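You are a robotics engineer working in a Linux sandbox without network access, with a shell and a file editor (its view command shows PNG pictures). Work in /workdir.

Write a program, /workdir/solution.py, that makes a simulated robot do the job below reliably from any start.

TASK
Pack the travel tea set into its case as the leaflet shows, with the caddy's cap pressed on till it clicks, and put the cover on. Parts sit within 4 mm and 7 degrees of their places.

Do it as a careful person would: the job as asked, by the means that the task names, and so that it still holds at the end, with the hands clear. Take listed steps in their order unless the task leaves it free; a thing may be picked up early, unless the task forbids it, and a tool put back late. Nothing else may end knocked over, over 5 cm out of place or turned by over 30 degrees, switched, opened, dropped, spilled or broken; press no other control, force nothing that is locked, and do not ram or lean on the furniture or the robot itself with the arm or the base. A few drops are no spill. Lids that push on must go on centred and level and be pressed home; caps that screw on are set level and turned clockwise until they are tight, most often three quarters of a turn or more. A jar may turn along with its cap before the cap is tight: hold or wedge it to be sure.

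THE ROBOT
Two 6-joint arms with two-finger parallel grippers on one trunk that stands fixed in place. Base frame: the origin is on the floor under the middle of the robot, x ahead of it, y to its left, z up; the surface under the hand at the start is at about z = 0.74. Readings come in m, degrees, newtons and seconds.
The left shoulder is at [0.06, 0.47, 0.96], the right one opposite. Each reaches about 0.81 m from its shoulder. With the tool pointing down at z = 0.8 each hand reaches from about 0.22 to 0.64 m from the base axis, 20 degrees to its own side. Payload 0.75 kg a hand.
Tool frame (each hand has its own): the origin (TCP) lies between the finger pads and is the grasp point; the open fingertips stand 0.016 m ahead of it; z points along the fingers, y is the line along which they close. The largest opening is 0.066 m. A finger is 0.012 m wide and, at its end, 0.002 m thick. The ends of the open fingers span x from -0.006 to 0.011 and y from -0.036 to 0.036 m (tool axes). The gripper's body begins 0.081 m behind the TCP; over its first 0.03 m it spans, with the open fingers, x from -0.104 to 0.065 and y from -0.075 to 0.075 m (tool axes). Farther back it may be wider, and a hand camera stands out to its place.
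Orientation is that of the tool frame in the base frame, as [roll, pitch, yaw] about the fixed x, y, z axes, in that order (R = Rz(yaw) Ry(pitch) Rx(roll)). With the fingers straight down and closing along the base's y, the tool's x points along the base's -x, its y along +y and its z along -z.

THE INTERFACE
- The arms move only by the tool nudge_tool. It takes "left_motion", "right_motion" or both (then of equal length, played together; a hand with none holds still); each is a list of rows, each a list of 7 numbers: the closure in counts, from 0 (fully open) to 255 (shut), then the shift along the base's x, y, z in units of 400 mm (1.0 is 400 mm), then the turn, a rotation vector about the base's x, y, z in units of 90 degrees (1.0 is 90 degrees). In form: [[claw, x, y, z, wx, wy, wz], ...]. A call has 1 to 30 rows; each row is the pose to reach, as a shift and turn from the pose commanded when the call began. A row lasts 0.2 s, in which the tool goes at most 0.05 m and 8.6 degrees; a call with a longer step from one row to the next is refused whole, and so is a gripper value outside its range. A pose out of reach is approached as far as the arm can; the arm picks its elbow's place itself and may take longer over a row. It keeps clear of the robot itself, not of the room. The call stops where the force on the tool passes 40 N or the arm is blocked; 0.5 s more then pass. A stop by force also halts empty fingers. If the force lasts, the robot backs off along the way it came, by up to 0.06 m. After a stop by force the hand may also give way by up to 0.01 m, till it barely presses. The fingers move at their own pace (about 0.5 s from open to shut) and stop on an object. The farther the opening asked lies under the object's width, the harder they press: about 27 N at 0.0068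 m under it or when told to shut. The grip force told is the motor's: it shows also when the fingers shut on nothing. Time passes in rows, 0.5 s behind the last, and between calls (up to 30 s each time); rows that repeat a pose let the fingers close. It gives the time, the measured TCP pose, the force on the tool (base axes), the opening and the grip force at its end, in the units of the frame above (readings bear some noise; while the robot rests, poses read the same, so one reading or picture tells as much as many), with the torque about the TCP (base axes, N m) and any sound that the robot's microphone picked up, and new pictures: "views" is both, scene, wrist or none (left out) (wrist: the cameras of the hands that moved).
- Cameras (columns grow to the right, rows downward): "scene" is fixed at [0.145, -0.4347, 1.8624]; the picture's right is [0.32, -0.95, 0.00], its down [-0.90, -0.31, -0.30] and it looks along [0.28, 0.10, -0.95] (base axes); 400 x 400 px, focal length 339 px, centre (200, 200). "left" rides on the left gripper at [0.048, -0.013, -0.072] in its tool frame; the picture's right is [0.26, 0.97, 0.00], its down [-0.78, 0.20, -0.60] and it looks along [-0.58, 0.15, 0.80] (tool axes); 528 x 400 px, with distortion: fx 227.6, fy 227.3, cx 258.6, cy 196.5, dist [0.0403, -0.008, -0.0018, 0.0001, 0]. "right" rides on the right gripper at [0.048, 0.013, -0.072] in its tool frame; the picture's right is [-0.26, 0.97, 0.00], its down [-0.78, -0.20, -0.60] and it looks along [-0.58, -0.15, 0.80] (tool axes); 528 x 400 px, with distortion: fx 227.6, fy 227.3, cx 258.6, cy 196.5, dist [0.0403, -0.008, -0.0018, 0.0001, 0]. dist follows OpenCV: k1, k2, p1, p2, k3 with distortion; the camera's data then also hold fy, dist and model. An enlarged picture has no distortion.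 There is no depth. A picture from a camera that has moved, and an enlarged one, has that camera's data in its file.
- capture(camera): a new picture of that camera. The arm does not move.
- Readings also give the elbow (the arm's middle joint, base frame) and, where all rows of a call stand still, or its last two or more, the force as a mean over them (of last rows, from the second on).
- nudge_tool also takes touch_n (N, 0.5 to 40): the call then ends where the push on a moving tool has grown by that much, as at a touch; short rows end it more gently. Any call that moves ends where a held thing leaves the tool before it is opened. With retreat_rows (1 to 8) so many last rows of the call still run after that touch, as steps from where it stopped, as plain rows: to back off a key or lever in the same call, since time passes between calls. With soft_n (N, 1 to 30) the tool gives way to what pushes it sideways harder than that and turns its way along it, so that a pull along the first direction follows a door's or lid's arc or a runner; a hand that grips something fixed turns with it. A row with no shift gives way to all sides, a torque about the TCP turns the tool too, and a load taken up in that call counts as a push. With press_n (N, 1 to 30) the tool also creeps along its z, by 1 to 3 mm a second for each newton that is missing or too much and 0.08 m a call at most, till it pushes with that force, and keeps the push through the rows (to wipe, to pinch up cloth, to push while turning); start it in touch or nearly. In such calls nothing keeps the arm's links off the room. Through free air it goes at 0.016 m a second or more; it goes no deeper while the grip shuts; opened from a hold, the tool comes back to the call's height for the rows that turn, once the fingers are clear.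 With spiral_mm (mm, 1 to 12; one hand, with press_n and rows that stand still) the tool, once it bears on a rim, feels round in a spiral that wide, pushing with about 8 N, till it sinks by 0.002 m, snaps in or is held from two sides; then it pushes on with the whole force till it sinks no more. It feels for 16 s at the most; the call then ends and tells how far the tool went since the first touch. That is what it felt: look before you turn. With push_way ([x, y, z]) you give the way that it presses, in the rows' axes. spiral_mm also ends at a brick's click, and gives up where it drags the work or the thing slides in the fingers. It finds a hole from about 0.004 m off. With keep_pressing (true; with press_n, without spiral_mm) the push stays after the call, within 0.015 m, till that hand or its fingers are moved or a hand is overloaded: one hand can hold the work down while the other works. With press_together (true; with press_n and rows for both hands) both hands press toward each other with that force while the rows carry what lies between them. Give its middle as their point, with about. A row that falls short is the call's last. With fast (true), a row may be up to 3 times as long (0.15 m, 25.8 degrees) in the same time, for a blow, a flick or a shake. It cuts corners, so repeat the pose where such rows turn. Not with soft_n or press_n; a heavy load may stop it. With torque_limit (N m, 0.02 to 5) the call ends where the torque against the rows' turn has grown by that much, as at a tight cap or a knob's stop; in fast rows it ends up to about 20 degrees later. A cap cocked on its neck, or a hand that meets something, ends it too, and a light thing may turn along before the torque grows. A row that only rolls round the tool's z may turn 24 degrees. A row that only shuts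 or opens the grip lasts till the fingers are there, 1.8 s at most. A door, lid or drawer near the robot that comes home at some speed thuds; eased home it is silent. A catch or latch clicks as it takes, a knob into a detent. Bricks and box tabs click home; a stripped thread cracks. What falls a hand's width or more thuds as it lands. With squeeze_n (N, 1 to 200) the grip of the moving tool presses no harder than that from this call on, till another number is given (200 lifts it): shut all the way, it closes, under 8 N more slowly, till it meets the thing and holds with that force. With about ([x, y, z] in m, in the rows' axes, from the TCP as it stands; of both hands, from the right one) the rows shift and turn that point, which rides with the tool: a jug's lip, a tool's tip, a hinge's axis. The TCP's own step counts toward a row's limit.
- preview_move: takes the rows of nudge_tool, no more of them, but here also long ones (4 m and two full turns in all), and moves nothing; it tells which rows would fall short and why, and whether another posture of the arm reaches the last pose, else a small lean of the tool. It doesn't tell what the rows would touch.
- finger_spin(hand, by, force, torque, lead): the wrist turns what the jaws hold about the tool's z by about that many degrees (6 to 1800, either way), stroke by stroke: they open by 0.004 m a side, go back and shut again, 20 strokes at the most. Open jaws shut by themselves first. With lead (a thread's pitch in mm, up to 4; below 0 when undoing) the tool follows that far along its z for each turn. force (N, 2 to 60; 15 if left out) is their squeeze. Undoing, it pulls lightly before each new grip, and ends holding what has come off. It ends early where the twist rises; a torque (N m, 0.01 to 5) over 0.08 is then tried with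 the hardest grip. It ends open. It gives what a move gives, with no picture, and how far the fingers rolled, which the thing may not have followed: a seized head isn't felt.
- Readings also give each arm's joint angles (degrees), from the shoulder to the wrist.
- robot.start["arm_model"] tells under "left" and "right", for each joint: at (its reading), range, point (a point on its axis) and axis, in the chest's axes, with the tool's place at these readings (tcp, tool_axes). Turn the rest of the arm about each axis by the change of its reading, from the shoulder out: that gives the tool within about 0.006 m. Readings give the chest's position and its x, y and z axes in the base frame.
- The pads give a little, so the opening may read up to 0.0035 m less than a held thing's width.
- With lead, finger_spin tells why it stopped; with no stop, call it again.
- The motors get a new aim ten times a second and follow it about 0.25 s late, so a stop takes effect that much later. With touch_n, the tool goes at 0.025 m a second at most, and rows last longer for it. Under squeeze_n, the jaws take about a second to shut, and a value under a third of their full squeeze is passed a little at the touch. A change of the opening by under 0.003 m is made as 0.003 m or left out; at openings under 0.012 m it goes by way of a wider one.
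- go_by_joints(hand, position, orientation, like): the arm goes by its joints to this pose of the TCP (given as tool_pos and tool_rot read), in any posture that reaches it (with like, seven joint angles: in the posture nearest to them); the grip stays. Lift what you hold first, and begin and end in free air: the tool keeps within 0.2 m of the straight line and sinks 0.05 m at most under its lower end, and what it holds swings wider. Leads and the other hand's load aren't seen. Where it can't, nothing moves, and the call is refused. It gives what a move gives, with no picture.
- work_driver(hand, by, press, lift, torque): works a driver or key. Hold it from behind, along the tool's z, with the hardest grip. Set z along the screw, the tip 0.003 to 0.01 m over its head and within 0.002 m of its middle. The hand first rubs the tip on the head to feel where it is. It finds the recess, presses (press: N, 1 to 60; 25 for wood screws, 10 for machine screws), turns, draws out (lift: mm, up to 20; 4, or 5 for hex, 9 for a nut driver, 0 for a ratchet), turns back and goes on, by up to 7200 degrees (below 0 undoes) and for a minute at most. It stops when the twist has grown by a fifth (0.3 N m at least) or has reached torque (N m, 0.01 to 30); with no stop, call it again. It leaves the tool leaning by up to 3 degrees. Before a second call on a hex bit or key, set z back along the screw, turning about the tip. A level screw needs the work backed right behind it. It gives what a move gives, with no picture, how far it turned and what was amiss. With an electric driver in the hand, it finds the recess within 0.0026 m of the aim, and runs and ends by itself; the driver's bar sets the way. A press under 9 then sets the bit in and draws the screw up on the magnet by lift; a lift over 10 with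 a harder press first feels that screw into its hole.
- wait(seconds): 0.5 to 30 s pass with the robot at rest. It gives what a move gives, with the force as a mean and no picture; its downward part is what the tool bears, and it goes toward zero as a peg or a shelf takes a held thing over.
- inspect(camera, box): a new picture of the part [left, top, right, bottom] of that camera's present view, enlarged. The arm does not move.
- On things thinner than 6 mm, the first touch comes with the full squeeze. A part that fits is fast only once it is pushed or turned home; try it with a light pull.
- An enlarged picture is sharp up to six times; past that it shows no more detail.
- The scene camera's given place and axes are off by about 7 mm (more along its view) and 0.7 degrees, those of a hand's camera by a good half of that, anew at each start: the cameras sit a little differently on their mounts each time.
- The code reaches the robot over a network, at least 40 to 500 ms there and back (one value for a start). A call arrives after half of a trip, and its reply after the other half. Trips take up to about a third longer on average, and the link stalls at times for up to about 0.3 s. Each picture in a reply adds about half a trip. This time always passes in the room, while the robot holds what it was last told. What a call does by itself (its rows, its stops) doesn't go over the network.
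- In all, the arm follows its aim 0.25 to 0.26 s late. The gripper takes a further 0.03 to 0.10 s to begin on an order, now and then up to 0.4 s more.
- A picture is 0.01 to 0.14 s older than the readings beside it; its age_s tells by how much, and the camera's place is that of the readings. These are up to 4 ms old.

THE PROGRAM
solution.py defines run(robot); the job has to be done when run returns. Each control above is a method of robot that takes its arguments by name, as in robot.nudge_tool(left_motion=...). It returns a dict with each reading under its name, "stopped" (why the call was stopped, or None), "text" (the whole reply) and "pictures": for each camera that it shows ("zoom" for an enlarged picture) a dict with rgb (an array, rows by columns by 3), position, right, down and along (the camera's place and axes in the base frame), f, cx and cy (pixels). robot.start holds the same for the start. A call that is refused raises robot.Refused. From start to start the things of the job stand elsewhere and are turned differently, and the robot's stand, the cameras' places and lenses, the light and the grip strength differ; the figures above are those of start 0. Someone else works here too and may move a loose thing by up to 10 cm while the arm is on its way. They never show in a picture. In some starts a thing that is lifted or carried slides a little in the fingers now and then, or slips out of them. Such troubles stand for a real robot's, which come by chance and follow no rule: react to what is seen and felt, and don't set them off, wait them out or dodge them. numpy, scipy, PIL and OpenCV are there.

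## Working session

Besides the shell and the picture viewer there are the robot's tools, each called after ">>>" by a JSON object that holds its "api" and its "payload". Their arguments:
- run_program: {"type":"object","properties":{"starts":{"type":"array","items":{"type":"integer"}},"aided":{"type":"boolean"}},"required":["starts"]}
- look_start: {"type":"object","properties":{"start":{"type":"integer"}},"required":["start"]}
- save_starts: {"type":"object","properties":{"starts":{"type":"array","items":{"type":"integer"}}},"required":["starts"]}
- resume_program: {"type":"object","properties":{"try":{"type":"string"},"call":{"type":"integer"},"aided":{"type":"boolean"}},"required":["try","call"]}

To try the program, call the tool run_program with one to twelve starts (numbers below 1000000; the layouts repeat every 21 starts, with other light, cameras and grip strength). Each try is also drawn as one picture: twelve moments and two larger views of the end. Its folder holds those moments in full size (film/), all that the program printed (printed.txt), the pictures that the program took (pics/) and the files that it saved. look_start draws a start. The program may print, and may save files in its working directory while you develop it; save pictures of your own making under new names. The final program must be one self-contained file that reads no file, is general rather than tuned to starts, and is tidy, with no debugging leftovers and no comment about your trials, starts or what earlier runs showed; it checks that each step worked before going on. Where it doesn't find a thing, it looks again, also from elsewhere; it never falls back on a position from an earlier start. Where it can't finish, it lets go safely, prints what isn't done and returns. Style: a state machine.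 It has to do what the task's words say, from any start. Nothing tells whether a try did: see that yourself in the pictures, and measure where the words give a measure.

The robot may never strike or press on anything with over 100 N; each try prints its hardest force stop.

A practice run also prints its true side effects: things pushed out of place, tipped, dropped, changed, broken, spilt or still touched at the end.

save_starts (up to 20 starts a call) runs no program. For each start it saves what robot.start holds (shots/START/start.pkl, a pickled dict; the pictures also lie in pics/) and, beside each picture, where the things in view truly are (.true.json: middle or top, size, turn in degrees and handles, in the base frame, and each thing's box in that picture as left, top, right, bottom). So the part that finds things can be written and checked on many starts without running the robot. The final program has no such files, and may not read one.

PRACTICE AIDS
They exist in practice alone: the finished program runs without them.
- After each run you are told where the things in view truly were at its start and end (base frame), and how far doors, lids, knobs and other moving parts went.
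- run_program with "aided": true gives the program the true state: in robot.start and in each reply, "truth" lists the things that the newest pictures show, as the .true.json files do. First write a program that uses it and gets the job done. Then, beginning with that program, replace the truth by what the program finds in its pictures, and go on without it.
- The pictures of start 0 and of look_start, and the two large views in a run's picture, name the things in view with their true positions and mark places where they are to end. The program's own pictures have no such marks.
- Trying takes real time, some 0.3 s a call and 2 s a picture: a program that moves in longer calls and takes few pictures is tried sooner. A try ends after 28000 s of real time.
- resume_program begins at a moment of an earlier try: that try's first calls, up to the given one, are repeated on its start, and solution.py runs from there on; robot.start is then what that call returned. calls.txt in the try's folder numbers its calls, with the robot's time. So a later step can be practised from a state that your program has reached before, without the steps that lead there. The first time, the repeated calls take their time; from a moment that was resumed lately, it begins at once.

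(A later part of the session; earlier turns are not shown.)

```bash
cd /workdir; cat src/h_job.py
```

```text
# ---------------------------------------------------------------- the job

# Hand poses for a look at the whole worktop: x, y, z, azimuth and tilt of the fingers.
VIEWPOINTS = {
    "left": [(0.33, 0.25, 1.03, 0, -10), (0.44, 0.26, 1.00, -20, -20), (0.52, 0.30, 0.97, -10, 5),
             (0.44, 0.24, 0.99, 55, -5), (0.40, 0.13, 0.99, -5, -15), (0.32, 0.05, 1.02, -10, -10),
             (0.50, 0.12, 0.96, -38, 12), (0.35, 0.09, 1.00, -52, -10), (0.44, 0.22, 0.98, -115, -5)],
    "right": [(0.46, -0.58, 1.03, -20, -15), (0.34, -0.54, 1.07, 0, -10), (0.43, -0.28, 1.01, -50, -5),
              (0.33, -0.22, 1.03, 0, -10), (0.42, -0.23, 1.00, 30, -20), (0.34, -0.09, 1.00, 52, -10),
              (0.48, -0.12, 0.96, 40, 12), (0.43, -0.25, 0.98, 115, -5)]}
# The leaflet's steps. Within one of them the order is free.
STEPS = [["scoop"], CUPS, TALL, ["cap"], ["infuser"], ["lid"], ["cover"]]
MOST_LEGS, MOST_SEARCHES, MOST_SURVEYS, MOST_PRESSES, MOST_STOPS = 14, 6, 3, 2, 15


class Job:
    """The state machine: each state is a method that returns the next state, or None at the end.

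    After the survey, each leg goes select, (preview), approach, grasp, carry, line_up, insert or
    set_down, release, check and back to select, which accepts a thing once it is seen in its seat.
    search, make_room, withdraw, retry, press and recover put right what a check finds amiss.
    """

    def __init__(self, robot):
        self.arms, self.refused = [Arm(robot, hand) for hand in HANDS], robot.Refused
        self.scene, self.tries, self.done = Scene(self.arms), collections.Counter(), []
        self.arm, self.name, self.leg = self.arms[0], None, None
        # While a thing is held: the tool's pose in its frame as last seen, and as when it last lay firm.
        self.grip = self.grasped = None
        self.unclicked = False

    def run(self):
        state = self.survey
        while state:
            state = self.step(state)
        left = [name for name in SEATS if name not in self.done] + ["the cap's click"] * self.unclicked
        print("Not done: " + ", ".join(left) if left else "The set is packed and covered.")

    def step(self, state):
        """Run a state. A stop leads to recover, and too many of them to the end."""
        try:
            return state()
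        except (Blocked, self.refused):
            self.tries["blocked"] += 1
            if self.tries["blocked"] < MOST_STOPS:
                return self.recover
            return self.finish if self.tries["blocked"] < MOST_STOPS + 3 else None

    # -------- the thing in hand

    @property
    def body(self):
        return self.scene.bodies[self.name]

    @property
    def parent(self):
        """What the thing is about to be set on, unless that is a free spot."""
        return SEATS[self.name][0] if self.leg.goal is None else None

    @property
    def depth(self):
        """How far the thing has to go in."""
        return SEATS[self.name][2] * MM if self.parent else 0.0

    def holding(self):
        return self.arm.width > 6 * MM

    def slid(self):
        """Whether the grip is no longer the one that the leg was planned for."""
        change = log6(inv(self.leg.grip) @ self.grip)
        return norm(change[:3]) > 7 * MM or norm(change[3:]) > 6 * DEG

    def rest(self):
        """The pose in which the thing is to be left."""
        planned = self.leg.leave @ inv(self.leg.grip)
        if not self.parent:
            return planned
        seat = self.scene.seat(self.name)
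        if self.body.shape.round:
            return pose(levelled(planned)[:3, :3], seat[:3, 3])
        return max(equivalents(self.name, seat, self.arm), key=lambda T: T[:3, 0] @ planned[:3, 0])

    def aim(self, height):
        """The tool pose that holds the thing at a height over its place."""
        return shifted(self.rest(), height * UP) @ self.grip

    def gap(self):
        """How far the highest point of the thing's foot is from being down."""
        return foot(self.body.shape, inv(self.rest()) @ self.arm.tool @ inv(self.grip))

    # -------- moving and looking

    def cloud(self):
        """Points on the working hand and on what it holds."""
        cloud = hand_cloud(self.arm.width)
        return cloud if self.grip is None else np.r_[cloud, load_cloud(self.body.shape, self.grip)]

    def lift(self):
        """Take the working hand up till it clears all that stands on the table."""
        T = raised(self.arm.tool, self.cloud())
        if T[2, 3] > self.arm.tool[2, 3] + 3 * MM:
            self.arm.follow(self.arm.solve(self.arm.drawn_in(between(self.arm.tool, T, 9)))[0])

    def travel(self, T):
        """Take the working hand over everything to a tool pose, or to above it."""
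        self.lift()
        cloud, bodies = self.cloud(), self.scene.others(None if self.grip is None else self.name)
        self.arm.follow(route(self.arm, self.arm.drawn_in(raised(T, cloud), 11 * MM), cloud, bodies))

    def park(self, arm):
        """Take a hand up and out to its own side."""
        self.arm, side = arm, arm.side
        T = pose(pointing(side * 45 * DEG), arm.given_base[:3, 3] + [0.21, side * 0.21, 0.08])
        if norm((arm.tool - T)[:3, 3]) > 0.06:
            self.travel(T)

    def use(self, arm, opening):
        """Get the other arm out of an arm's way, and open this one's fingers."""
        self.park(self.arms[1 - self.arms.index(arm)])
        self.arm = arm
        if abs(arm.width - opening) > 2 * MM:
            self.lift()
            arm.grip(opening)

    def tour(self, count):
        """Take both hands to their viewpoints in turn, a little differently each time."""
        aside = (count + 1) % 3 - 1
        for arm in self.arms:
            self.use(arm, OPEN)
            for x, y, z, azimuth, tilt in VIEWPOINTS[arm.hand]:
                self.travel(pose(pointing((azimuth + 12 * aside) * DEG, tilt * DEG), (x, y + 0.03 * aside, z)))
                yield arm

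    def look(self, focus=None):
        """Update the scene and the grip from a new shot. Returns the shot and the fits made in it."""
        shot, scene = self.arm.look(), self.scene
        shot.mask_fingers()
        if self.grip is None:
            return shot, scene.observe(shot, None, focus)
        floor = scene.flat(self.name, shot.tool @ inv(self.grip))[2, 3]
        fit, slid = in_hand(shot, self.name, self.grasped, scene.others(self.name) if self.name in PARTS else (), floor)
        fits = {self.name: fit} if fit.support > 0.6 else {}
        self.grip = inv(fit.T) @ shot.tool if fits else self.grip
        self.grasped = self.grip if slid else self.grasped
        scene.put(self.name, shot.tool @ inv(self.grip))
        fits.update(scene.observe(shot, self.name, focus))
        shot.mask(self.body.shape, shot.tool @ inv(self.grip))
        return shot, fits

    def confirm(self, name):
        """Look at a thing; if it does not show where it should, look for it round about. Returns
        whether it is still within a few millimetres and degrees of where it was taken to be."""
        before = self.scene.bodies[name].T
        shot, fits = self.look(name)
        if name not in fits:
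            self.scene.find([shot], [name], around(before[:3, 3], 0.13))
        change = self.scene.bodies[name].T - before
        turned = change[:3, 2] if SHAPES[name].round else change[:3, :3] * 0.7
        return name not in self.scene.lost and norm(change[:3, 3]) < 0.012 and norm(turned) < 8 * DEG

    def push(self, T):
        """Press down at a tool pose, harder and harder till the cap snaps home, and ease off."""
        for depth in np.arange(3, 31, 3) * MM:
            if "snap" in self.arm.heard or self.arm.push > 26:
                break
            self.arm.follow(self.arm.solve(shifted(T, -depth * UP)[None])[0], learn=0)
        self.arm.straight(self.arm.tool, learn=0)

    # -------- states

    def survey(self):
        """Find everything from all viewpoints."""
        self.scene, misses = Scene(self.arms), self.tries["survey"]
        self.scene.survey([arm.look() for arm in self.tour(misses)], misses)
        self.tries["survey"] += 1
        if "case" in self.scene.bodies:
            return self.select
        return self.survey if self.tries["survey"] < MOST_SURVEYS else self.finish

    def select(self):
        """Choose the next thing in the leaflet's order, and how to take it."""
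        scene, tries = self.scene, self.tries
        step = next(filter(None, ([name for name in step if name not in self.done] for step in STEPS)), [])
        for name in ("case", *SEATS) if step else ():
            if name in scene.lost and tries["search", name] < (MOST_SEARCHES if name in ("case", *step) else 2):
                self.name = name
                return self.search
        ready = [name for name in step if name not in scene.lost and tries[name] < MOST_LEGS]
        if not ready or "case" in scene.lost:
            return self.finish
        for name in ready:
            if scene.seated(name, tries[name]):
                self.name = name
                return self.accept
        self.leg = plan(scene, self.arms, self.name) if self.name in ready else None
        self.leg = self.leg or min(filter(None, (plan(scene, self.arms, name) for name in ready)),
                                   key=lambda leg: leg.cost, default=None)
        self.name = self.leg.name if self.leg else ready[0]
        tries[self.name] += 1
        if not self.leg:
            return self.make_room
        bare = norm((self.body.T - scene.seat(self.name))[:2, 3]) > 0.03
        return self.preview if bare and (self.parent in PARTS or self.name == "cover") else self.approach

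    def make_room(self):
        """No grip will do: look at the thing afresh, and the next time move a neighbour away."""
        scene, places = self.scene, np.array([self.body.middle, self.scene.seat(self.name)[:3, 3]])
        self.tries["room"] += 1
        if self.tries["room"] % 2:
            scene.lost.add(self.name)
            return self.select
        apart = {body.name: norm(places - body.middle, axis=1).min()
                 for body in scene.others(self.name, *scene.packed) if body.name in PARTS}
        near = sorted((name for name in apart if apart[name] < 0.15), key=apart.get)
        self.leg = next(filter(None, (plan(scene, self.arms, name, aside=True) for name in near)), None)
        self.name = self.leg.name if self.leg else self.name
        return self.approach if self.leg else self.select

    def search(self):
        """Look for a lost thing round where it was, and every other time from all viewpoints."""
        scene, name, shots = self.scene, self.name, []
        self.tries["search", name] += 1
        if name in scene.bodies and self.tries["search", name] % 2:
            point = self.body.middle * [1, 1, 0] + (TABLE + 0.02) * UP
            options = {arm: outlooks(arm, point, scene.others()) for arm in self.arms}
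            self.use(min(options, key=lambda arm: options[arm][1]), OPEN)
            for T in options[self.arm][0]:
                self.travel(T)
                shots.append(self.look()[0])
            area = around(point, 0.16)
        else:
            tours = self.tries["search", name] // 2
            shots = [self.look()[0] for _ in self.tour(tours)]
            area = search_area(name, max(tours - 1, 0))
        scene.find(shots, scene.lost.intersection(PARTS) if name in PARTS else [name], area)
        if name not in scene.lost:
            self.tries["search", name] += self.tries["search", name] % 2
        return self.select

    def preview(self):
        """Look at a seat that the thing will hide, from where the hand will be."""
        self.use(self.leg.arm, OPEN)
        self.travel(shifted(self.leg.leave, (self.depth + 0.02) * UP))
        if not self.confirm("case"):
            return self.select
        if self.parent != "case":
            self.look(self.parent)
        return self.approach

    def approach(self):
        """Bring the open fingers round the thing, looking at it on the way."""
        leg, arm, (_, depth, _, opening) = self.leg, self.leg.arm, HOLDS[self.name]
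        hold = inv(leg.origin) @ leg.take

        def take():
            if not self.body.shape.round:
                return self.body.T @ hold
            swing = Rotation.from_rotvec(np.cross(leg.origin[:3, 2], self.body.T[:3, 2])).as_matrix()
            return pose(swing @ leg.origin[:3, :3], self.body.T[:3, 3]) @ hold

        self.use(arm, opening)
        self.travel(backed(take(), BACK_OFF))
        for by in (BACK_OFF, 0.03):
            arm.straight(arm.drawn_in(backed(take(), by)))
            if not self.confirm(self.name):
                return self.select
        leg.take, leg.origin = take(), self.body.T
        arm.settle(backed(leg.take, depth + 0.01), 1.2 * MM)
        return self.grasp if arm.settle(leg.take, 1.8 * MM, learn=4.5 * MM) < 4.5 * MM else self.withdraw

    def grasp(self):
        """Shut the fingers, and check by their opening that they hold the thing."""
        grip = pinched(self.name, self.leg.grip @ inv(self.leg.take) @ self.arm.tool)
        self.arm.grip(0.0)
        if not self.holding() or not -12 * MM < self.arm.width - HOLDS[self.name][2] < 3.5 * MM:
            self.arm.grip(HOLDS[self.name][3])
            return self.withdraw
        self.grip = self.grasped = grip
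        return self.carry

    def withdraw(self):
        """Back off from a grasp that did not come about."""
        self.arm.shunned.append(self.leg.take)
        self.arm.straight(self.arm.drawn_in(backed(self.arm.tool, BACK_OFF)), learn=0)
        self.confirm(self.name)
        return self.select

    def carry(self):
        """Lift the thing, see how it lies in the fingers, and take it over its place."""
        self.lift()
        self.look()
        if self.slid():
            self.leg = diverted(self.scene, self.leg, self.grip, aside=False)
        self.travel(self.aim(0.0))
        return self.line_up if self.holding() else self.recover

    def line_up(self):
        """Bring the thing down to just over its place by eye."""
        arm, scene, before = self.arm, self.scene, self.scene.bodies["case"].T
        for height in (22 * MM, 7 * MM, None) if self.parent else (12 * MM, None):
            shot, fits = self.look("case" if self.parent else None)
            if self.parent and "case" in scene.strays:
                scene.find([shot], ["case"], around(before[:3, 3], 0.13))
            if self.parent and ("case" in scene.lost or self.name not in fits):
                return self.retry
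            if self.slid() or norm((scene.bodies["case"].T - before)[:3, 3]) > 0.012:
                self.leg = diverted(scene, self.leg, self.grip, aside=False)
                return self.carry
            if height:
                arm.straight(arm.drawn_in(self.aim(self.depth + height)))
        return self.insert if self.parent else self.set_down

    def set_down(self):
        """Lower the thing onto a free spot till it stands."""
        for height in (6 * MM, -1.5 * MM):
            self.arm.straight(self.aim(height), 0.004, learn=0)
            if self.arm.tool[2, 3] > self.aim(height)[2, 3] + 4 * MM:
                break
        return self.release

    def insert(self):
        """Lower the thing into its seat. Where it meets a rim, circle on that to find the way in."""
        arm, depth = self.arm, self.depth
        arm.heard = ""
        arm.settle(self.aim(depth + 3.5 * MM), 0.9 * MM)
        for radius in (0.0, 1.7, 3.2):
            entry = self.aim(max(depth - 7 * MM, -2 * MM))
            if radius:
                arm.follow(arm.solve(pose(None, circle(radius, 0, 14)[:, :3]) @ entry)[0], learn=0)
            arm.straight(entry, 0.004, learn=0)
            if self.gap() < depth - 3 * MM:
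                arm.straight(self.aim(-2 * MM), 0.004, learn=0)
                self.look()
                if -8 * MM < self.gap() < max(2.8 * MM, 0.35 * depth):
                    if self.name == "cap":
                        self.push(self.aim(0.0))
                    elif self.name in NESTED and norm((arm.tool - self.aim(0.0))[:2, 3]) > 1.1 * MM:
                        arm.settle(self.aim(0.8 * MM), 0.9 * MM, learn=2.5 * MM)
                    return self.release
        return self.release if "snap" in arm.heard else self.retry

    def retry(self):
        """The thing has not gone in: try again, and every third time set it aside for a new grip."""
        self.tries["retry", self.name] += 1
        if self.tries["retry", self.name] % 3 == 0 or "case" in self.scene.lost:
            self.leg = diverted(self.scene, self.leg, self.grip, aside=True)
        return self.carry

    def release(self):
        """Ease off, let go and back away."""
        arm, scene, name = self.arm, self.scene, self.name
        scene.put(name, arm.tool @ inv(self.grip))
        if not self.parent:
            scene.enter(name, scene.flat(name, self.body.T) if name == "scoop" else self.body.T)
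        scene.lost.add(name)
        arm.straight(arm.tool, learn=0)
        self.grip = None
        arm.grip(min(HOLDS[name][2] + LET_GO, OPEN))
        arm.straight(arm.drawn_in(backed(arm.tool, 0.05)), 0.008, learn=0)
        return self.check

    def check(self):
        """See where the thing has come to rest."""
        self.scene.lost.discard(self.name)
        self.confirm(self.name)
        if self.name == "cap" and "snap" in self.arm.heard:
            self.scene.put(self.name, self.scene.seat(self.name))
        return self.select

    def accept(self):
        """A thing sits where it belongs. The cap also has to have snapped home."""
        if self.name == "cap":
            self.unclicked = not any("snap" in arm.heard for arm in self.arms)
            if self.unclicked and self.tries["press"] < MOST_PRESSES:
                return self.press
        self.scene.pack(self.name)
        self.done.append(self.name)
        return self.select

    def press(self):
        """Push the cap home with the shut fingertips."""
        arm, R = self.leg.arm, self.leg.leave[:3, :3]
        corner = np.array([PAD_X - 5.1 * np.clip(R[2, 0] / 0.1, -1, 1), 0.0, TIP]) * MM
        touch = pose(R, apply(self.body.T, self.body.shape.height * UP) - R @ corner)
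        self.tries["press"] += 1
        self.use(arm, 0.0)
        self.travel(shifted(touch, 0.02 * UP))
        arm.settle(shifted(touch, 5 * MM * UP), 1.2 * MM)
        self.push(touch)
        arm.straight(arm.drawn_in(shifted(touch, 0.04 * UP)), learn=0)
        arm.grip(OPEN)
        return self.check

    def recover(self):
        """After a stop: rise, and go on with what is in the hand, or look for what has left it."""
        if self.leg:
            self.leg.arm.shunned.append(self.leg.take if self.grip is None else self.leg.leave)
        if self.grip is not None:
            self.arm.grip(0.0)
            if not self.holding():
                self.scene.put(self.name, self.arm.tool @ inv(self.grip))
                self.scene.lost.add(self.name)
                self.grip = None
        self.lift()
        if self.grip is not None:
            return self.retry
        return self.select if "case" in self.scene.bodies else self.survey

    def finish(self):
        """Put back whatever is still held, and take both hands clear."""
        if self.grip is not None:
            self.travel(self.leg.take)
            self.arm.straight(self.leg.take, 0.006, learn=0)
            self.grip = None
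            self.arm.grip(OPEN)
        for arm in sorted(self.arms, key=lambda arm: arm is not self.arm):
            self.park(arm)


def run(robot):
    """Do the job, and print how it has ended."""
    Job(robot).run()
```

```bash
cd /workdir; cat src/g_plan.py; grep -n "COVER" -A6 src/b_shapes.py | head -80
```

```text
# ---------------------------------------------------------------- planning grips and ways

# Height of the grip on the thing, how far the fingertips reach past it, width there, opening to go in.
HOLDS = {name: np.array(values) * MM for name, values in {
    "scoop": (12.5, 4.5, 22, 42), "pot": (33, 9, 59.5, 66), "pitcher": (45, 11, 52.5, 66), "caddy": (41, 10, 45, 62),
    "cap": (10, 6, 46, 62), "infuser": (33.5, 4.5, 54, 66), "lid": (21, 4.5, 14, 34), "cover": (112.5, 10, 16, 44),
    **{name: (29, 7, 46.3, 63) for name in CUPS}}.items()}
TRANSIT = TABLE + 0.086  # the height that clears all the parts, packed or not
BACK_OFF = 0.075  # how far from a thing the hand begins to go straight in
LET_GO = 0.012  # how far the fingers open to let go
RELAY = 3.0  # the cost of setting a thing down on the way


@functools.cache
def grips(name, fallen):
    """Tool poses, in a thing's frame, that hold it across its y axis, and what each costs.
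    Tall things are best held low down. The dear grips hold a thing high up and by the very
    fingertips, which reaches farther, or lean to a side.
    The scoop is held off its middle, so that the camera sees both its ends."""
    shape, (height, depth) = SHAPES[name], HOLDS[name][:2]
    tilts = (0, 9, 18, 26, 33, 40, 46, 52, -9, -18, -26, -33, -40)
    table = [(tilt, side, height, depth, abs(side) / 8)
             for side in (range(-48, 49, 8) if name == "scoop" else [0]) for tilt in tilts]
    if name in TALL:
        table += [(tilt, 0, max(height - 9 * MM, depth + 21 * MM), depth, -0.8) for tilt in tilts[:6]]
    if shape.round:
        top = max(height, min(shape.height - 8 * MM, height + 5 * MM))
        table += [(tilt, side, top, reach * MM, 18 - 2.5 * reach + abs(side) / 2) for tilt in (43, 46, 49, 52, 55)
                  for side in (0, -8, 8, -13, 13) for reach in (6.5, 4.5, 2.5) if not side or tilt > 50 and reach > 4]
    if fallen:
        table += [(way * tilt, 0, height if tilt < 100 else 0.4 * shape.height, min(depth, 7 * MM), 0.0)
                  for tilt in (75, 90, 110, 128, 142) for way in (-1, 1)]
    tilt, side, height, depth, cost = np.array(table).T
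    R = turn(0, side * DEG) @ turn(1, np.pi - tilt * DEG)
    place = height[:, None] * UP - PAD_X * MM * R[..., 0] - (TIP * MM - depth)[:, None] * R[..., 2]
    return pose(R, place - [0.016 * (name == "scoop"), 0, 0]), cost


def equivalents(name, T, arm):
    """The poses in which a thing looks the same as at T."""
    if not SHAPES[name].round:
        return T @ pose(yaws(180))
    x, y, _ = T[2, :3] if lean(T) > 30 * DEG else (T - arm.base)[:3, 3] * [1, 1, 0] @ T[:3, :3]
    return T @ pose(turn(2, np.arctan2(y, x)) @ yaws(6))


def skin(x, y, z, step):
    """Points on the faces of a box."""
    axes = [np.linspace(*span, int(np.ceil((span[1] - span[0]) / step)) + 1) for span in (x, y, z)]
    return [p for p in itertools.product(*axes) if any(v in span for v, span in zip(p, (x, y, z)))]


# The robot's own stand, and points on the hand behind the fingers.
STAND = Body("stand", Shape([box((-300, 180), (-620, 620), (0, 828))]), np.eye(4))
HAND = np.array(skin((-22, 22), (-76, 76), (-104, -79), 19) + skin((22, 66), (-28, 28), (-110, -72), 19)
                + skin((-114, -22), (-28, 28), (-136, -88), 20) + skin((-35, 35), (-30, 30), (-230, -100), 35)) * MM


def hand_cloud(width):
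    """Points on the hand at an opening, each with the room that it needs."""
    z = np.array([TIP, 12, 7, 0, -8, -18, -32, -47, -60])
    half, outer = np.interp(-z, [-TIP, 47], [5.1, 27]), np.interp(-z, [-TIP, 21, 47], [2.5, 17.5, 26])
    points = [np.c_[PAD_X + s * half, side * (width / MM / 2 + y), z] * MM
              for side in (-1, 1) for s in (-1, 0, 1) for y in ((TIP - z) * 0.09, outer)]
    flanges = [(PAD_X + s * x, side * (width / MM / 2 + y), z)
               for side in (-1, 1) for s in (-1, 1) for y in (28, 37) for x, z in FLANGE]
    body = np.r_[HAND, np.array(flanges) * MM]
    return np.r_[np.c_[np.concatenate(points), np.tile(1 + (TIP - z) / 20, len(points)) * MM],
                 np.c_[body, np.full(len(body), 5 * MM)]]


def load_cloud(shape, grip):
    """Points on a held thing, each with the room that it needs."""
    points = shape.points[::max(1, len(shape.points) // 60)]
    if not shape.round:
        points = np.r_[points, rectangle(*shape.corners[-1, :2] / MM, 0, 20)[:, :3]]
    return np.c_[apply(inv(grip), points), np.full(len(points), 0.12 * shape.radius)]


def clearance(poses, cloud, bodies, floor=TABLE, most=0.02):
    """For each tool pose, the least room that a cloud has to spare, up to a limit."""
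    P = apply(np.float32(poses), np.float32(cloud[:, :3]))
    room = np.minimum(P[..., 2] - floor, most + cloud[:, 3])
    for body in (STAND, *bodies):
        corners = apply(body.T, body.shape.corners)
        low, high = corners.min(0) - most - 6 * MM, corners.max(0) + most + 6 * MM
        near = np.nonzero((P[..., 2] < high[2]) & (P[..., 1] < high[1]) & (P[..., 1] > low[1])
                          & (P[..., 0] < high[0]) & (P[..., 0] > low[0]))
        room[near] = np.minimum(room[near], body.gap(P[near]))
    return (room - cloud[:, 3]).min(-1)


def backed(T, by):
    """Tool poses drawn back along the fingers."""
    return shifted(T, -by * T[..., :3, 2])


def raised(T, cloud):
    """Tool poses lifted, where need be, till a cloud clears everything that stands on the table."""
    bottom = (apply(T, cloud[:, :3])[..., 2] - cloud[:, 3]).min(-1)
    return shifted(T, np.maximum(TRANSIT - bottom, 0)[..., None] * UP)


def strain(arm, T):
    """How awkward tool poses are for an arm (infinite where it cannot take them).
    Poses like one that has failed count as awkward too."""
    q, possible = arm.solve(T)
    _, shoulder, elbow, roll, pitch, spin = np.moveaxis(q / DEG, -1, 0)
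    cost = ((np.maximum(shoulder - 68, 0) / 3) ** 2 + (np.maximum(42 - elbow, 0) / 12) ** 2
            + (np.maximum(np.abs(pitch - 58) - 32, 0) / 8) ** 2 + (roll / 65) ** 4 + (spin / 125) ** 4)
    for failed in arm.shunned:
        cost += 2 * np.exp(-np.square((T - failed) / [0.5, 0.5, 0.5, 0.04]).sum((-2, -1)))
    return np.where(possible, cost, np.inf)


def stances(arm, name, T, bodies, opening, holds, prices=0.0):
    """For each of some grips, the best tool pose on a thing that is at a pose, and its cost."""
    poses = equivalents(name, T, arm)
    tools = poses[:, None] @ holds
    lift = max(TRANSIT - lowest(SHAPES[name], poses[0]), 0.02) * UP
    away = arm.drawn_in(np.stack([shifted(tools, lift), backed(tools, BACK_OFF)]))
    cost = (strain(arm, tools) + 0.3 * strain(arm, away).sum(0) + 0.5 * prices
            + ((np.pi - lean(tools)) / (32 * DEG)) ** 2 + (tools[..., 2, 1] / 0.25) ** 2)
    cloud, tried = hand_cloud(opening), np.zeros(cost.shape, bool)
    front = cloud[:, 2] > -0.03
    for _ in range(len(poses)):
        best = cost.argmin(0), np.arange(cost.shape[1])
        fresh = tuple(index[~tried[best] & np.isfinite(cost[best])] for index in best)
        if not len(fresh[0]):
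            break
        T = tools[fresh]
        way = [backed(T, by) for by in (0.025, 0.05, BACK_OFF)] + [shifted(T, share * lift) for share in (0.4, 1)]
        way = np.r_[T[None], arm.drawn_in(np.stack(way))]
        tips, rest = (clearance(way, cloud[part], bodies) for part in (front, ~front))
        room, spare = np.minimum(tips, rest).min(0), np.r_[tips[1:], rest].min(0)
        free = (tips.min(0) > -0.3 * MM) & (room > -2.5 * MM)
        cost[fresh] += np.where(free, 2 * (1 - spare / 0.02) ** 4 + np.exp(-room / MM), np.inf)
        tried[fresh] = True
    best = cost.argmin(0), np.arange(cost.shape[1])
    return cost[best], tools[best]


@dataclasses.dataclass
class Leg:
    """One arm's way to take a thing from its origin to a goal (None for its seat) with one grip.
    take and leave are the tool's poses at the two ends."""
    cost: float
    name: str
    arm: Arm
    grip: np.ndarray
    origin: np.ndarray
    take: np.ndarray
    goal: np.ndarray
    leave: np.ndarray


def free_spots(scene, name):
    """Poses on flat, open ground between the arms where a part could be set down, with their costs, best first."""
    shape, bodies = SHAPES[name], scene.others("board")
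    spots = lattice(((0.31, 0.6), (-0.3, 0.3)), 0.015, TABLE, yaws(360 if shape.round else 30, (0, 180)))
    foot = apply(spots, shape.patches[-1][0] * [1, 1, 0])
    level = scene.level(foot)
    spots[:, 2, 3] = level[:, 0]
    room = np.min([body.gap(foot + 0.012 * UP).min(1) for body in bodies], axis=0)
    far = np.hypot(spots[:, 0, 3] - 0.06, np.abs(spots[:, 1, 3]) + 0.47)
    costs = np.maximum(far - 0.55, 0) / 0.04 + np.maximum(0.05 - room, 0) / 0.02
    costs[(np.ptp(level, axis=1) > 0) | (room < 0.012) | (foot[..., 0].min(1) < 0.275)] = np.inf
    while np.isfinite(costs.min()):
        spot = spots[costs.argmin()]
        yield spot, costs.min()
        near = norm(spots[:, :2, 3] - spot[:2, 3], axis=1) < 0.04
        costs[near & (np.abs(spots[:, :3, 0] @ spot[:3, 0]) > 0.95)] = np.inf


def plan(scene, arms, name, aside=False):
    """The next leg toward a thing's seat: straight there, or to a free spot from where it goes better.
    To set a part aside is to take it to any free spot. A scoop that lies rolled over
    is laid down there half righted, and rolls the rest of the way. A round part that has fallen
    and cannot be stood up from where it lies is first laid down the better way round."""
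    bodies, origin, (_, _, width, opening) = scene.others(name), scene.bodies[name].T, HOLDS[name]
    shape, rolled = SHAPES[name], name == "scoop" and 25 * DEG < lean(origin) < 70 * DEG
    rest = toppled(shape, turn(0, np.arcsin(origin[2, 1]) / 2))[0] if rolled else np.eye(4)
    fallen = bool(shape.round and lean(origin) > 50 * DEG)
    holds, prices = grips(name, fallen)

    def table(T, opening=opening):
        return {arm: stances(arm, name, T, bodies, opening, holds, prices) for arm in arms}

    def best(sources, targets, goal, onward=0.0):
        arm = min(arms, key=lambda arm: (sources[arm][0] + targets[arm][0]).min())
        costs = sources[arm][0] + targets[arm][0]
        k = costs.argmin()
        return Leg(costs[k] + onward, name, arm, holds[k], origin, sources[arm][1][k], goal, targets[arm][1][k])

    sources = table(origin)
    targets = None if aside else table(scene.seat(name), min(width + LET_GO, OPEN))
    legs = [] if aside else [best(sources, targets, None)]
    for count, (spot, cost) in enumerate(itertools.islice(free_spots(scene, name), 30) if name in PARTS else ()):
        least = min((leg.cost for leg in legs), default=np.inf)
        if least < RELAY + cost + 0.5 or (count > 5 and least < 15):
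            break
        there = table(spot)
        onward = RELAY + 0.3 * cost + (0 if aside else best(there, targets, None).cost)
        legs.append(best(sources, table(spot @ rest) if rolled else there, spot @ rest, onward))
        if fallen and count < 4 and min(least, legs[-1].cost) > 10:
            for goal in spot @ pose(yaws(45)) @ toppled(shape, turn(0, min(lean(origin), 90 * DEG)))[0]:
                lying = table(goal)
                legs.append(best(sources, lying, goal, onward + RELAY + min(best(lying, there, spot).cost, 25)))
    return min((leg for leg in legs if np.isfinite(leg.cost)), key=lambda leg: leg.cost, default=None)


def diverted(scene, leg, grip, aside):
    """A leg with a new end that suits the present grip: the seat, else a free spot, else its origin."""
    name = leg.name
    spots = free_spots(scene, name) if name in PARTS and "case" not in scene.lost else ()
    goals = [] if aside else [leg.goal]
    for goal in itertools.chain(goals, (spot for spot, _ in itertools.islice(spots, 30)), [leg.origin]):
        cost, tool = stances(leg.arm, name, scene.seat(name) if goal is None else goal, scene.others(name),
                             min(HOLDS[name][2] + LET_GO, OPEN), grip[None])
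        if cost[0] < 15:
            return dataclasses.replace(leg, grip=grip, goal=goal, leave=tool[0])
    leave = shifted(leg.take, (lowest(SHAPES[name], leg.origin) - lowest(SHAPES[name], leg.take @ inv(grip))) * UP)
    return dataclasses.replace(leg, grip=grip, goal=leave @ inv(grip), leave=leave)


def outlooks(arm, point, bodies):
    """Tool poses from which an arm's camera sees a point from up to three sides, and their cost."""
    radial, tilts = np.arctan2(*(point - arm.base[:3, 3])[1::-1]), np.arange(-10, 51, 10) * DEG
    R = pointing(radial + np.array([[-55], [0], [55]]) * DEG, tilts)
    T = raised(pose(R, point - R @ [-0.06, 0.0, 0.165]), hand_cloud(OPEN))
    costs = strain(arm, T) + (tilts / (40 * DEG)) ** 2
    costs[clearance(T, hand_cloud(OPEN), bodies) < 0.015] = np.inf
    return [row[cost.argmin()] for row, cost in zip(T, costs) if cost.min() < 20], np.minimum(costs.min(1), 20).sum()


def route(arm, goal, cloud, bodies):
    """Joint angles for a way to a tool pose: direct where that is clear, else higher and nearer the shoulder."""
    start, best = arm.tool, (-np.inf, None)
    for rise, pull in ((0, 0), (0.03, 0), (0.03, 0.04), (0.07, 0.06), (0.1, 0.12), (0.12, 0.18)):
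        vias = [shifted(T, rise * UP - pull * unit((T - arm.base)[:3, 3] * [1, 1, 0])) for T in (start, goal) if rise]
        q, possible = arm.solve(np.array([start] + vias + [goal]))
        if not possible[1:].all():
            continue
        marks = np.r_[0, np.cumsum(np.abs(np.diff(q, axis=0) / [1, 1, 1.5, 2, 2, 2]).max(1) + 1e-6)]
        count = int(marks[-1] / (3.5 * DEG)) + 3
        at = marks[-1] * (0.5 - 0.5 * np.cos(np.pi * np.arange(count + 1) / count))
        path = np.stack([np.interp(at, marks, angles) for angles in q.T], 1)
        tools, _, points = chain(arm.base, path)
        room = clearance(tools, cloud, bodies, TRANSIT - 0.025, 0.03)
        forearm = points[:, 2:3] + np.linspace(0, 1, 7)[:, None] * (points[:, 3:4] - points[:, 2:3])
        room = np.min([room] + [body.gap(forearm).min(1) - 0.035 for body in bodies if body.name == "leaflet"], axis=0)
        places = tools[:, :3, 3]
        needed = np.minimum(*(room[k] - 2 * MM + 0.2 * norm(places - places[k], axis=1) for k in (0, -1)))
        best = max(best, ((room - np.minimum(needed, 0.015)).min(), path[1:]), key=lambda entry: entry[0])
        if best[0] >= 0:
            break
    if best[0] < -0.012:
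        raise Blocked("no free way")
    return best[1]


240:COVER = Shape(
241-    [box((-144.1, 144.1), (-99.2, 99.2), (0, 86.8)), box((-54.2, 54.2), (-7.7, 7.7), (107, 118)),
242-     box((-46, 46), (-5, 5), (86.8, 107))],
243-    [rectangle(144.1, 99.2, 86.8, 8)], [(0, 150, -1, 86), (1, 60, 100, 130)],
244-    [frame(130, 85, 87, "wood", step=70), spots([(x, 0, 116) for x in range(-36, 37, 12)], "handle"),
245-     frame(165, 120, 0, "table", out=3.0), frame(80, 50, 87, "wood")])
246-BOARD = Shape(
```

```bash
cd /workdir/tools; cat t1.py; cat t4.py; cat t6.py; ls ../runs/029_start220; grep -n "" ../runs/029_start220/trace.txt | tail -60
```

```text
from lg import *
# replay the searches of some runs offline:  t1.py RUNPREFIX [name]
def searches(R):
    ks=sorted((k[1],k[2]) for k in R.snaps if k[0]=='state'); looks=sorted(k[1] for k in R.snaps if k[0]=='look')
    for i,n in ks:
        if n!='search': continue
        end=min([j for j,_ in ks if j>i],default=len(R.log)); ls=[l for l in looks if i<l<=end]
        if ls: yield i,ls
def true_at(R,i,name):
    for j in list(range(i,min(i+60,len(R.log))))+list(range(i,0,-1)):
        if j>i and R.log[j]['tag'] in('grasp','carry'): continue
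        if j>i and any(R.log[k]['tag']=='grasp' for k in range(i,j)): continue
        ts=[t for t in R.truth(j) or [] if NAMES.get(t['name'])==name] if R.log[j]['name']=='capture' else []
        if ts: return ts[0]
def setup(R,i,ls):
    job=R.look(ls[-1])[0]; shots=[]
    for l in ls:
        arm=job.arms[HANDS.index(R.log[l]['args']['camera'])]; p=R.picture(l); s=Shot(arm,p); s.rgb=p['rgb']; s.mask_fingers(); shots.append(s)
    j0=R.state(i,'search'); name=job.name
    area=around(j0.body.middle,.16) if len(ls)<5 else AREAS.get(name,WORKTOP)
    return job,shots,name,area
if __name__=='__main__':
  for d in sorted(glob.glob('/workdir/runs/%s*'%sys.argv[1])):
    R=Run(os.path.basename(d)+'/' [:0]); R.__init__(os.path.basename(d)); seen=set()
    for i,ls in searches(R):
        job,shots,name,area=setup(R,i,ls); t=true_at(R,i,name)
        if t is None or (len(sys.argv)>2 and name not in sys.argv[2:]): continue
        key=(name,tuple(np.round(t['centre'],2)),len(ls)<5)
        if key in seen: continue
        seen.add(key); t0=time.time(); S=job.scene; S.find(shots,[name],area); b=S.bodies[name]
        inside=all(area[k][0]<t['centre'][k]<area[k][1] for k in (0,1))
        print(os.path.basename(d),i,name,len(ls),'shots','true',t['centre'],t['tilt'],'' if inside else '(outside)','->','LOST' if name in S.lost else '%s tilt %.0f %s'%(((b.middle-t['centre'])/MM).round(0),lean(b.T)/DEG,'' if norm(b.middle-t['centre'])<.012 and abs(lean(b.T)/DEG-t['tilt'])<15 else 'WRONG'),'%.0fs'%(time.time()-t0),flush=True)
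from t1 import *
# t4.py RUN call : candidates of one search, with scores
run,at=sys.argv[1],int(sys.argv[2])
R=Run(run); ls=dict(searches(R))[at]; job,shots,name,area=setup(R,at,ls); t=true_at(R,at,name); sh=SHAPES[name]; S=job.scene; S.lost.add(name)
print(name,t['centre'],t['tilt'],'packed',list(S.packed),'lost',S.lost)
def show(tag,score,T):
    f=Fit(viewers(shots,sh,T,5),sh,T,spread(.5,.5),S.others(name)); P=toppled(sh,T[:3,:3])[1] if lean(T)>35*DEG else sh.patches
    print(tag,'%.2f'%score,((apply(T,sh.middle)-t['centre'])/MM).round(0),'tilt %.0f'%(lean(T)/DEG),'sup %.2f n%d'%(f.support,f.count),np.array([agreement(shots,p,T[None],S.others(name),-1)[0] for p in P]))
for tilt in (0,55,90,180):
    for score,T,_ in S.candidates(shots,name,area,tilt*DEG): show(tilt,score,T)
best=None
for yaw in (range(0,360,15) if 10<t['tilt']<170 else [0]):
  for dx,dy in ((0,0),(4,0),(-4,0),(0,4),(0,-4)):
    Rm=turn(2,yaw*DEG)@turn(0,t['tilt']*DEG); T=pose(Rm,t['centre']-Rm@sh.middle+[dx*MM,dy*MM,0]); f=Fit(shots,sh,T,spread(3,5),S.others(name))
    if best is None or f.merit>best.merit: best=f
show('TRUE',*S.judge(shots,name,best.T))
save('../out/m1.png',mont([crop(s,[Body('',sh,best.T)],S=1.0) for s in viewers(shots,sh,best.T,3)],3))
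from lg import *
run,at=sys.argv[1],int(sys.argv[2])
R=Run(run); print([k[1:] for k in R.snaps if k[0]=='state' and at-15<k[1]<at+40])
j=R.state(at,'make_room'); S=j.scene; n=j.name; b=S.bodies[n]; print(n,b.middle,lean(b.T)/DEG)
for o in S.others(n):
    g=o.gap(b.middle[None])[0]
    if g<.15: print('  near',o.name,o.middle,'%.3f'%g)
fallen=bool(lean(b.T)>50*DEG)
for arm in j.arms:
    H,p=grips(n,fallen)
    for tag,bodies in (('free',[]),('all',S.others(n))):
        c,T=stances(arm,n,b.T,bodies,HOLDS[n][3],H,p); k=np.argsort(c)[:6]; print(arm.hand,tag,c[k],k,(180-lean(T[k])/DEG).round(0))
calls.txt
film
film.png
log.pkl
pics
printed.txt
solution.py
trace.txt
240:   look 465: 1 seen LOST {'cover'}  
241:   look 467: 5 seen LOST {'cover'}  
242:   look 469: 2 seen LOST {'cover'}  
243:   look 471: 3 seen LOST {'cover'}  
244:   look 473: 3 seen LOST {'cover'}  
245:   look 475: 4 seen LOST {'cover'}  
246:   look 479: 0 seen LOST {'cover'}  
247:   look 481: 0 seen LOST {'cover'}  
248:   look 483: 0 seen LOST {'cover'}  
249:   look 485: 1 seen LOST {'cover'}  
250:   look 487: 1 seen LOST {'cover'}  
251:   look 489: 1 seen LOST {'cover'}  
252:   look 491: 3 seen LOST {'cover'}  
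253:   look 493: 1 seen LOST {'cover'}  
254:493 search cover w=65.9 f=[9.4 7.3 0.9]
255:   look 496: 0 seen LOST {'cover'}  
256:   look 498: 0 seen LOST {'cover'}  
257:   look 500: 0 seen LOST {'cover'}  
258:500 search cover w=65.9 f=[-9.8  0.5 -0.7]
259:   look 505: 1 seen LOST {'cover'}  
260:   look 507: 4 seen LOST {'cover'}  
261:   look 509: 2 seen LOST {'cover'}  
262:   look 511: 3 seen LOST {'cover'}  
263:   look 513: 3 seen LOST {'cover'}  
264:   look 515: 2 seen LOST {'cover'}  
265:   look 517: 3 seen LOST {'cover'}  
266:   look 519: 3 seen LOST {'cover'}  
267:   look 521: 4 seen LOST {'cover'}  
268:   look 525: 0 seen LOST {'cover'}  
269:   look 527: 0 seen LOST {'cover'}  
270:   look 529: 0 seen LOST {'cover'}  
271:   look 531: 0 seen LOST {'cover'}  
272:   look 533: 1 seen LOST {'cover'}  
273:   look 535: 1 seen LOST {'cover'}  
274:   look 537: 2 seen LOST {'cover'}  
275:   look 539: 1 seen LOST {'cover'}  
276:539 search cover w=65.9 f=[8.  6.9 0.2]
277:   look 542: 0 seen LOST {'cover'}  
278:   look 544: 0 seen LOST {'cover'}  
279:   look 546: 0 seen LOST {'cover'}  
280:546 search cover w=65.9 f=[-7.   0.3  0.5]
281:   look 551: 1 seen LOST {'cover'}  
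282:   look 553: 1 seen LOST {'cover'}  
283:   look 555: 2 seen LOST {'cover'}  
284:   look 557: 2 seen LOST {'cover'}  
285:   look 559: 5 seen LOST {'cover'}  
286:   look 561: 2 seen LOST {'cover'}  
287:   look 563: 2 seen LOST {'cover'}  
288:   look 565: 3 seen LOST {'cover'}  
289:   look 567: 4 seen LOST {'cover'}  
290:   look 571: 0 seen LOST {'cover'}  
291:   look 573: 0 seen LOST {'cover'}  
292:   look 575: 0 seen LOST {'cover'}  
293:   look 577: 1 seen LOST {'cover'}  
294:   look 579: 1 seen LOST {'cover'}  
295:   look 581: 1 seen LOST {'cover'}  
296:   look 583: 2 seen LOST {'cover'}  
297:   look 585: 1 seen LOST {'cover'}  
298:585 finish cover w=65.9 f=[8.6 7.5 1.6]
299:END calls=588 t=1263 cpu=119 wall=1226 left: ['scoop', 'green cup', 'blue cup', 'cap', 'lid', 'cover'] {'caddy': 3, 'blocked': 6, ('search', 'caddy'): 2, 'pot': 3, ('search', 'pot'): 2, 'pitcher': 4, ('search', 'pitcher'): 2, 'infuser': 3, ('search', 'infuser'): 4, ('search', 'cover'): 6}
```

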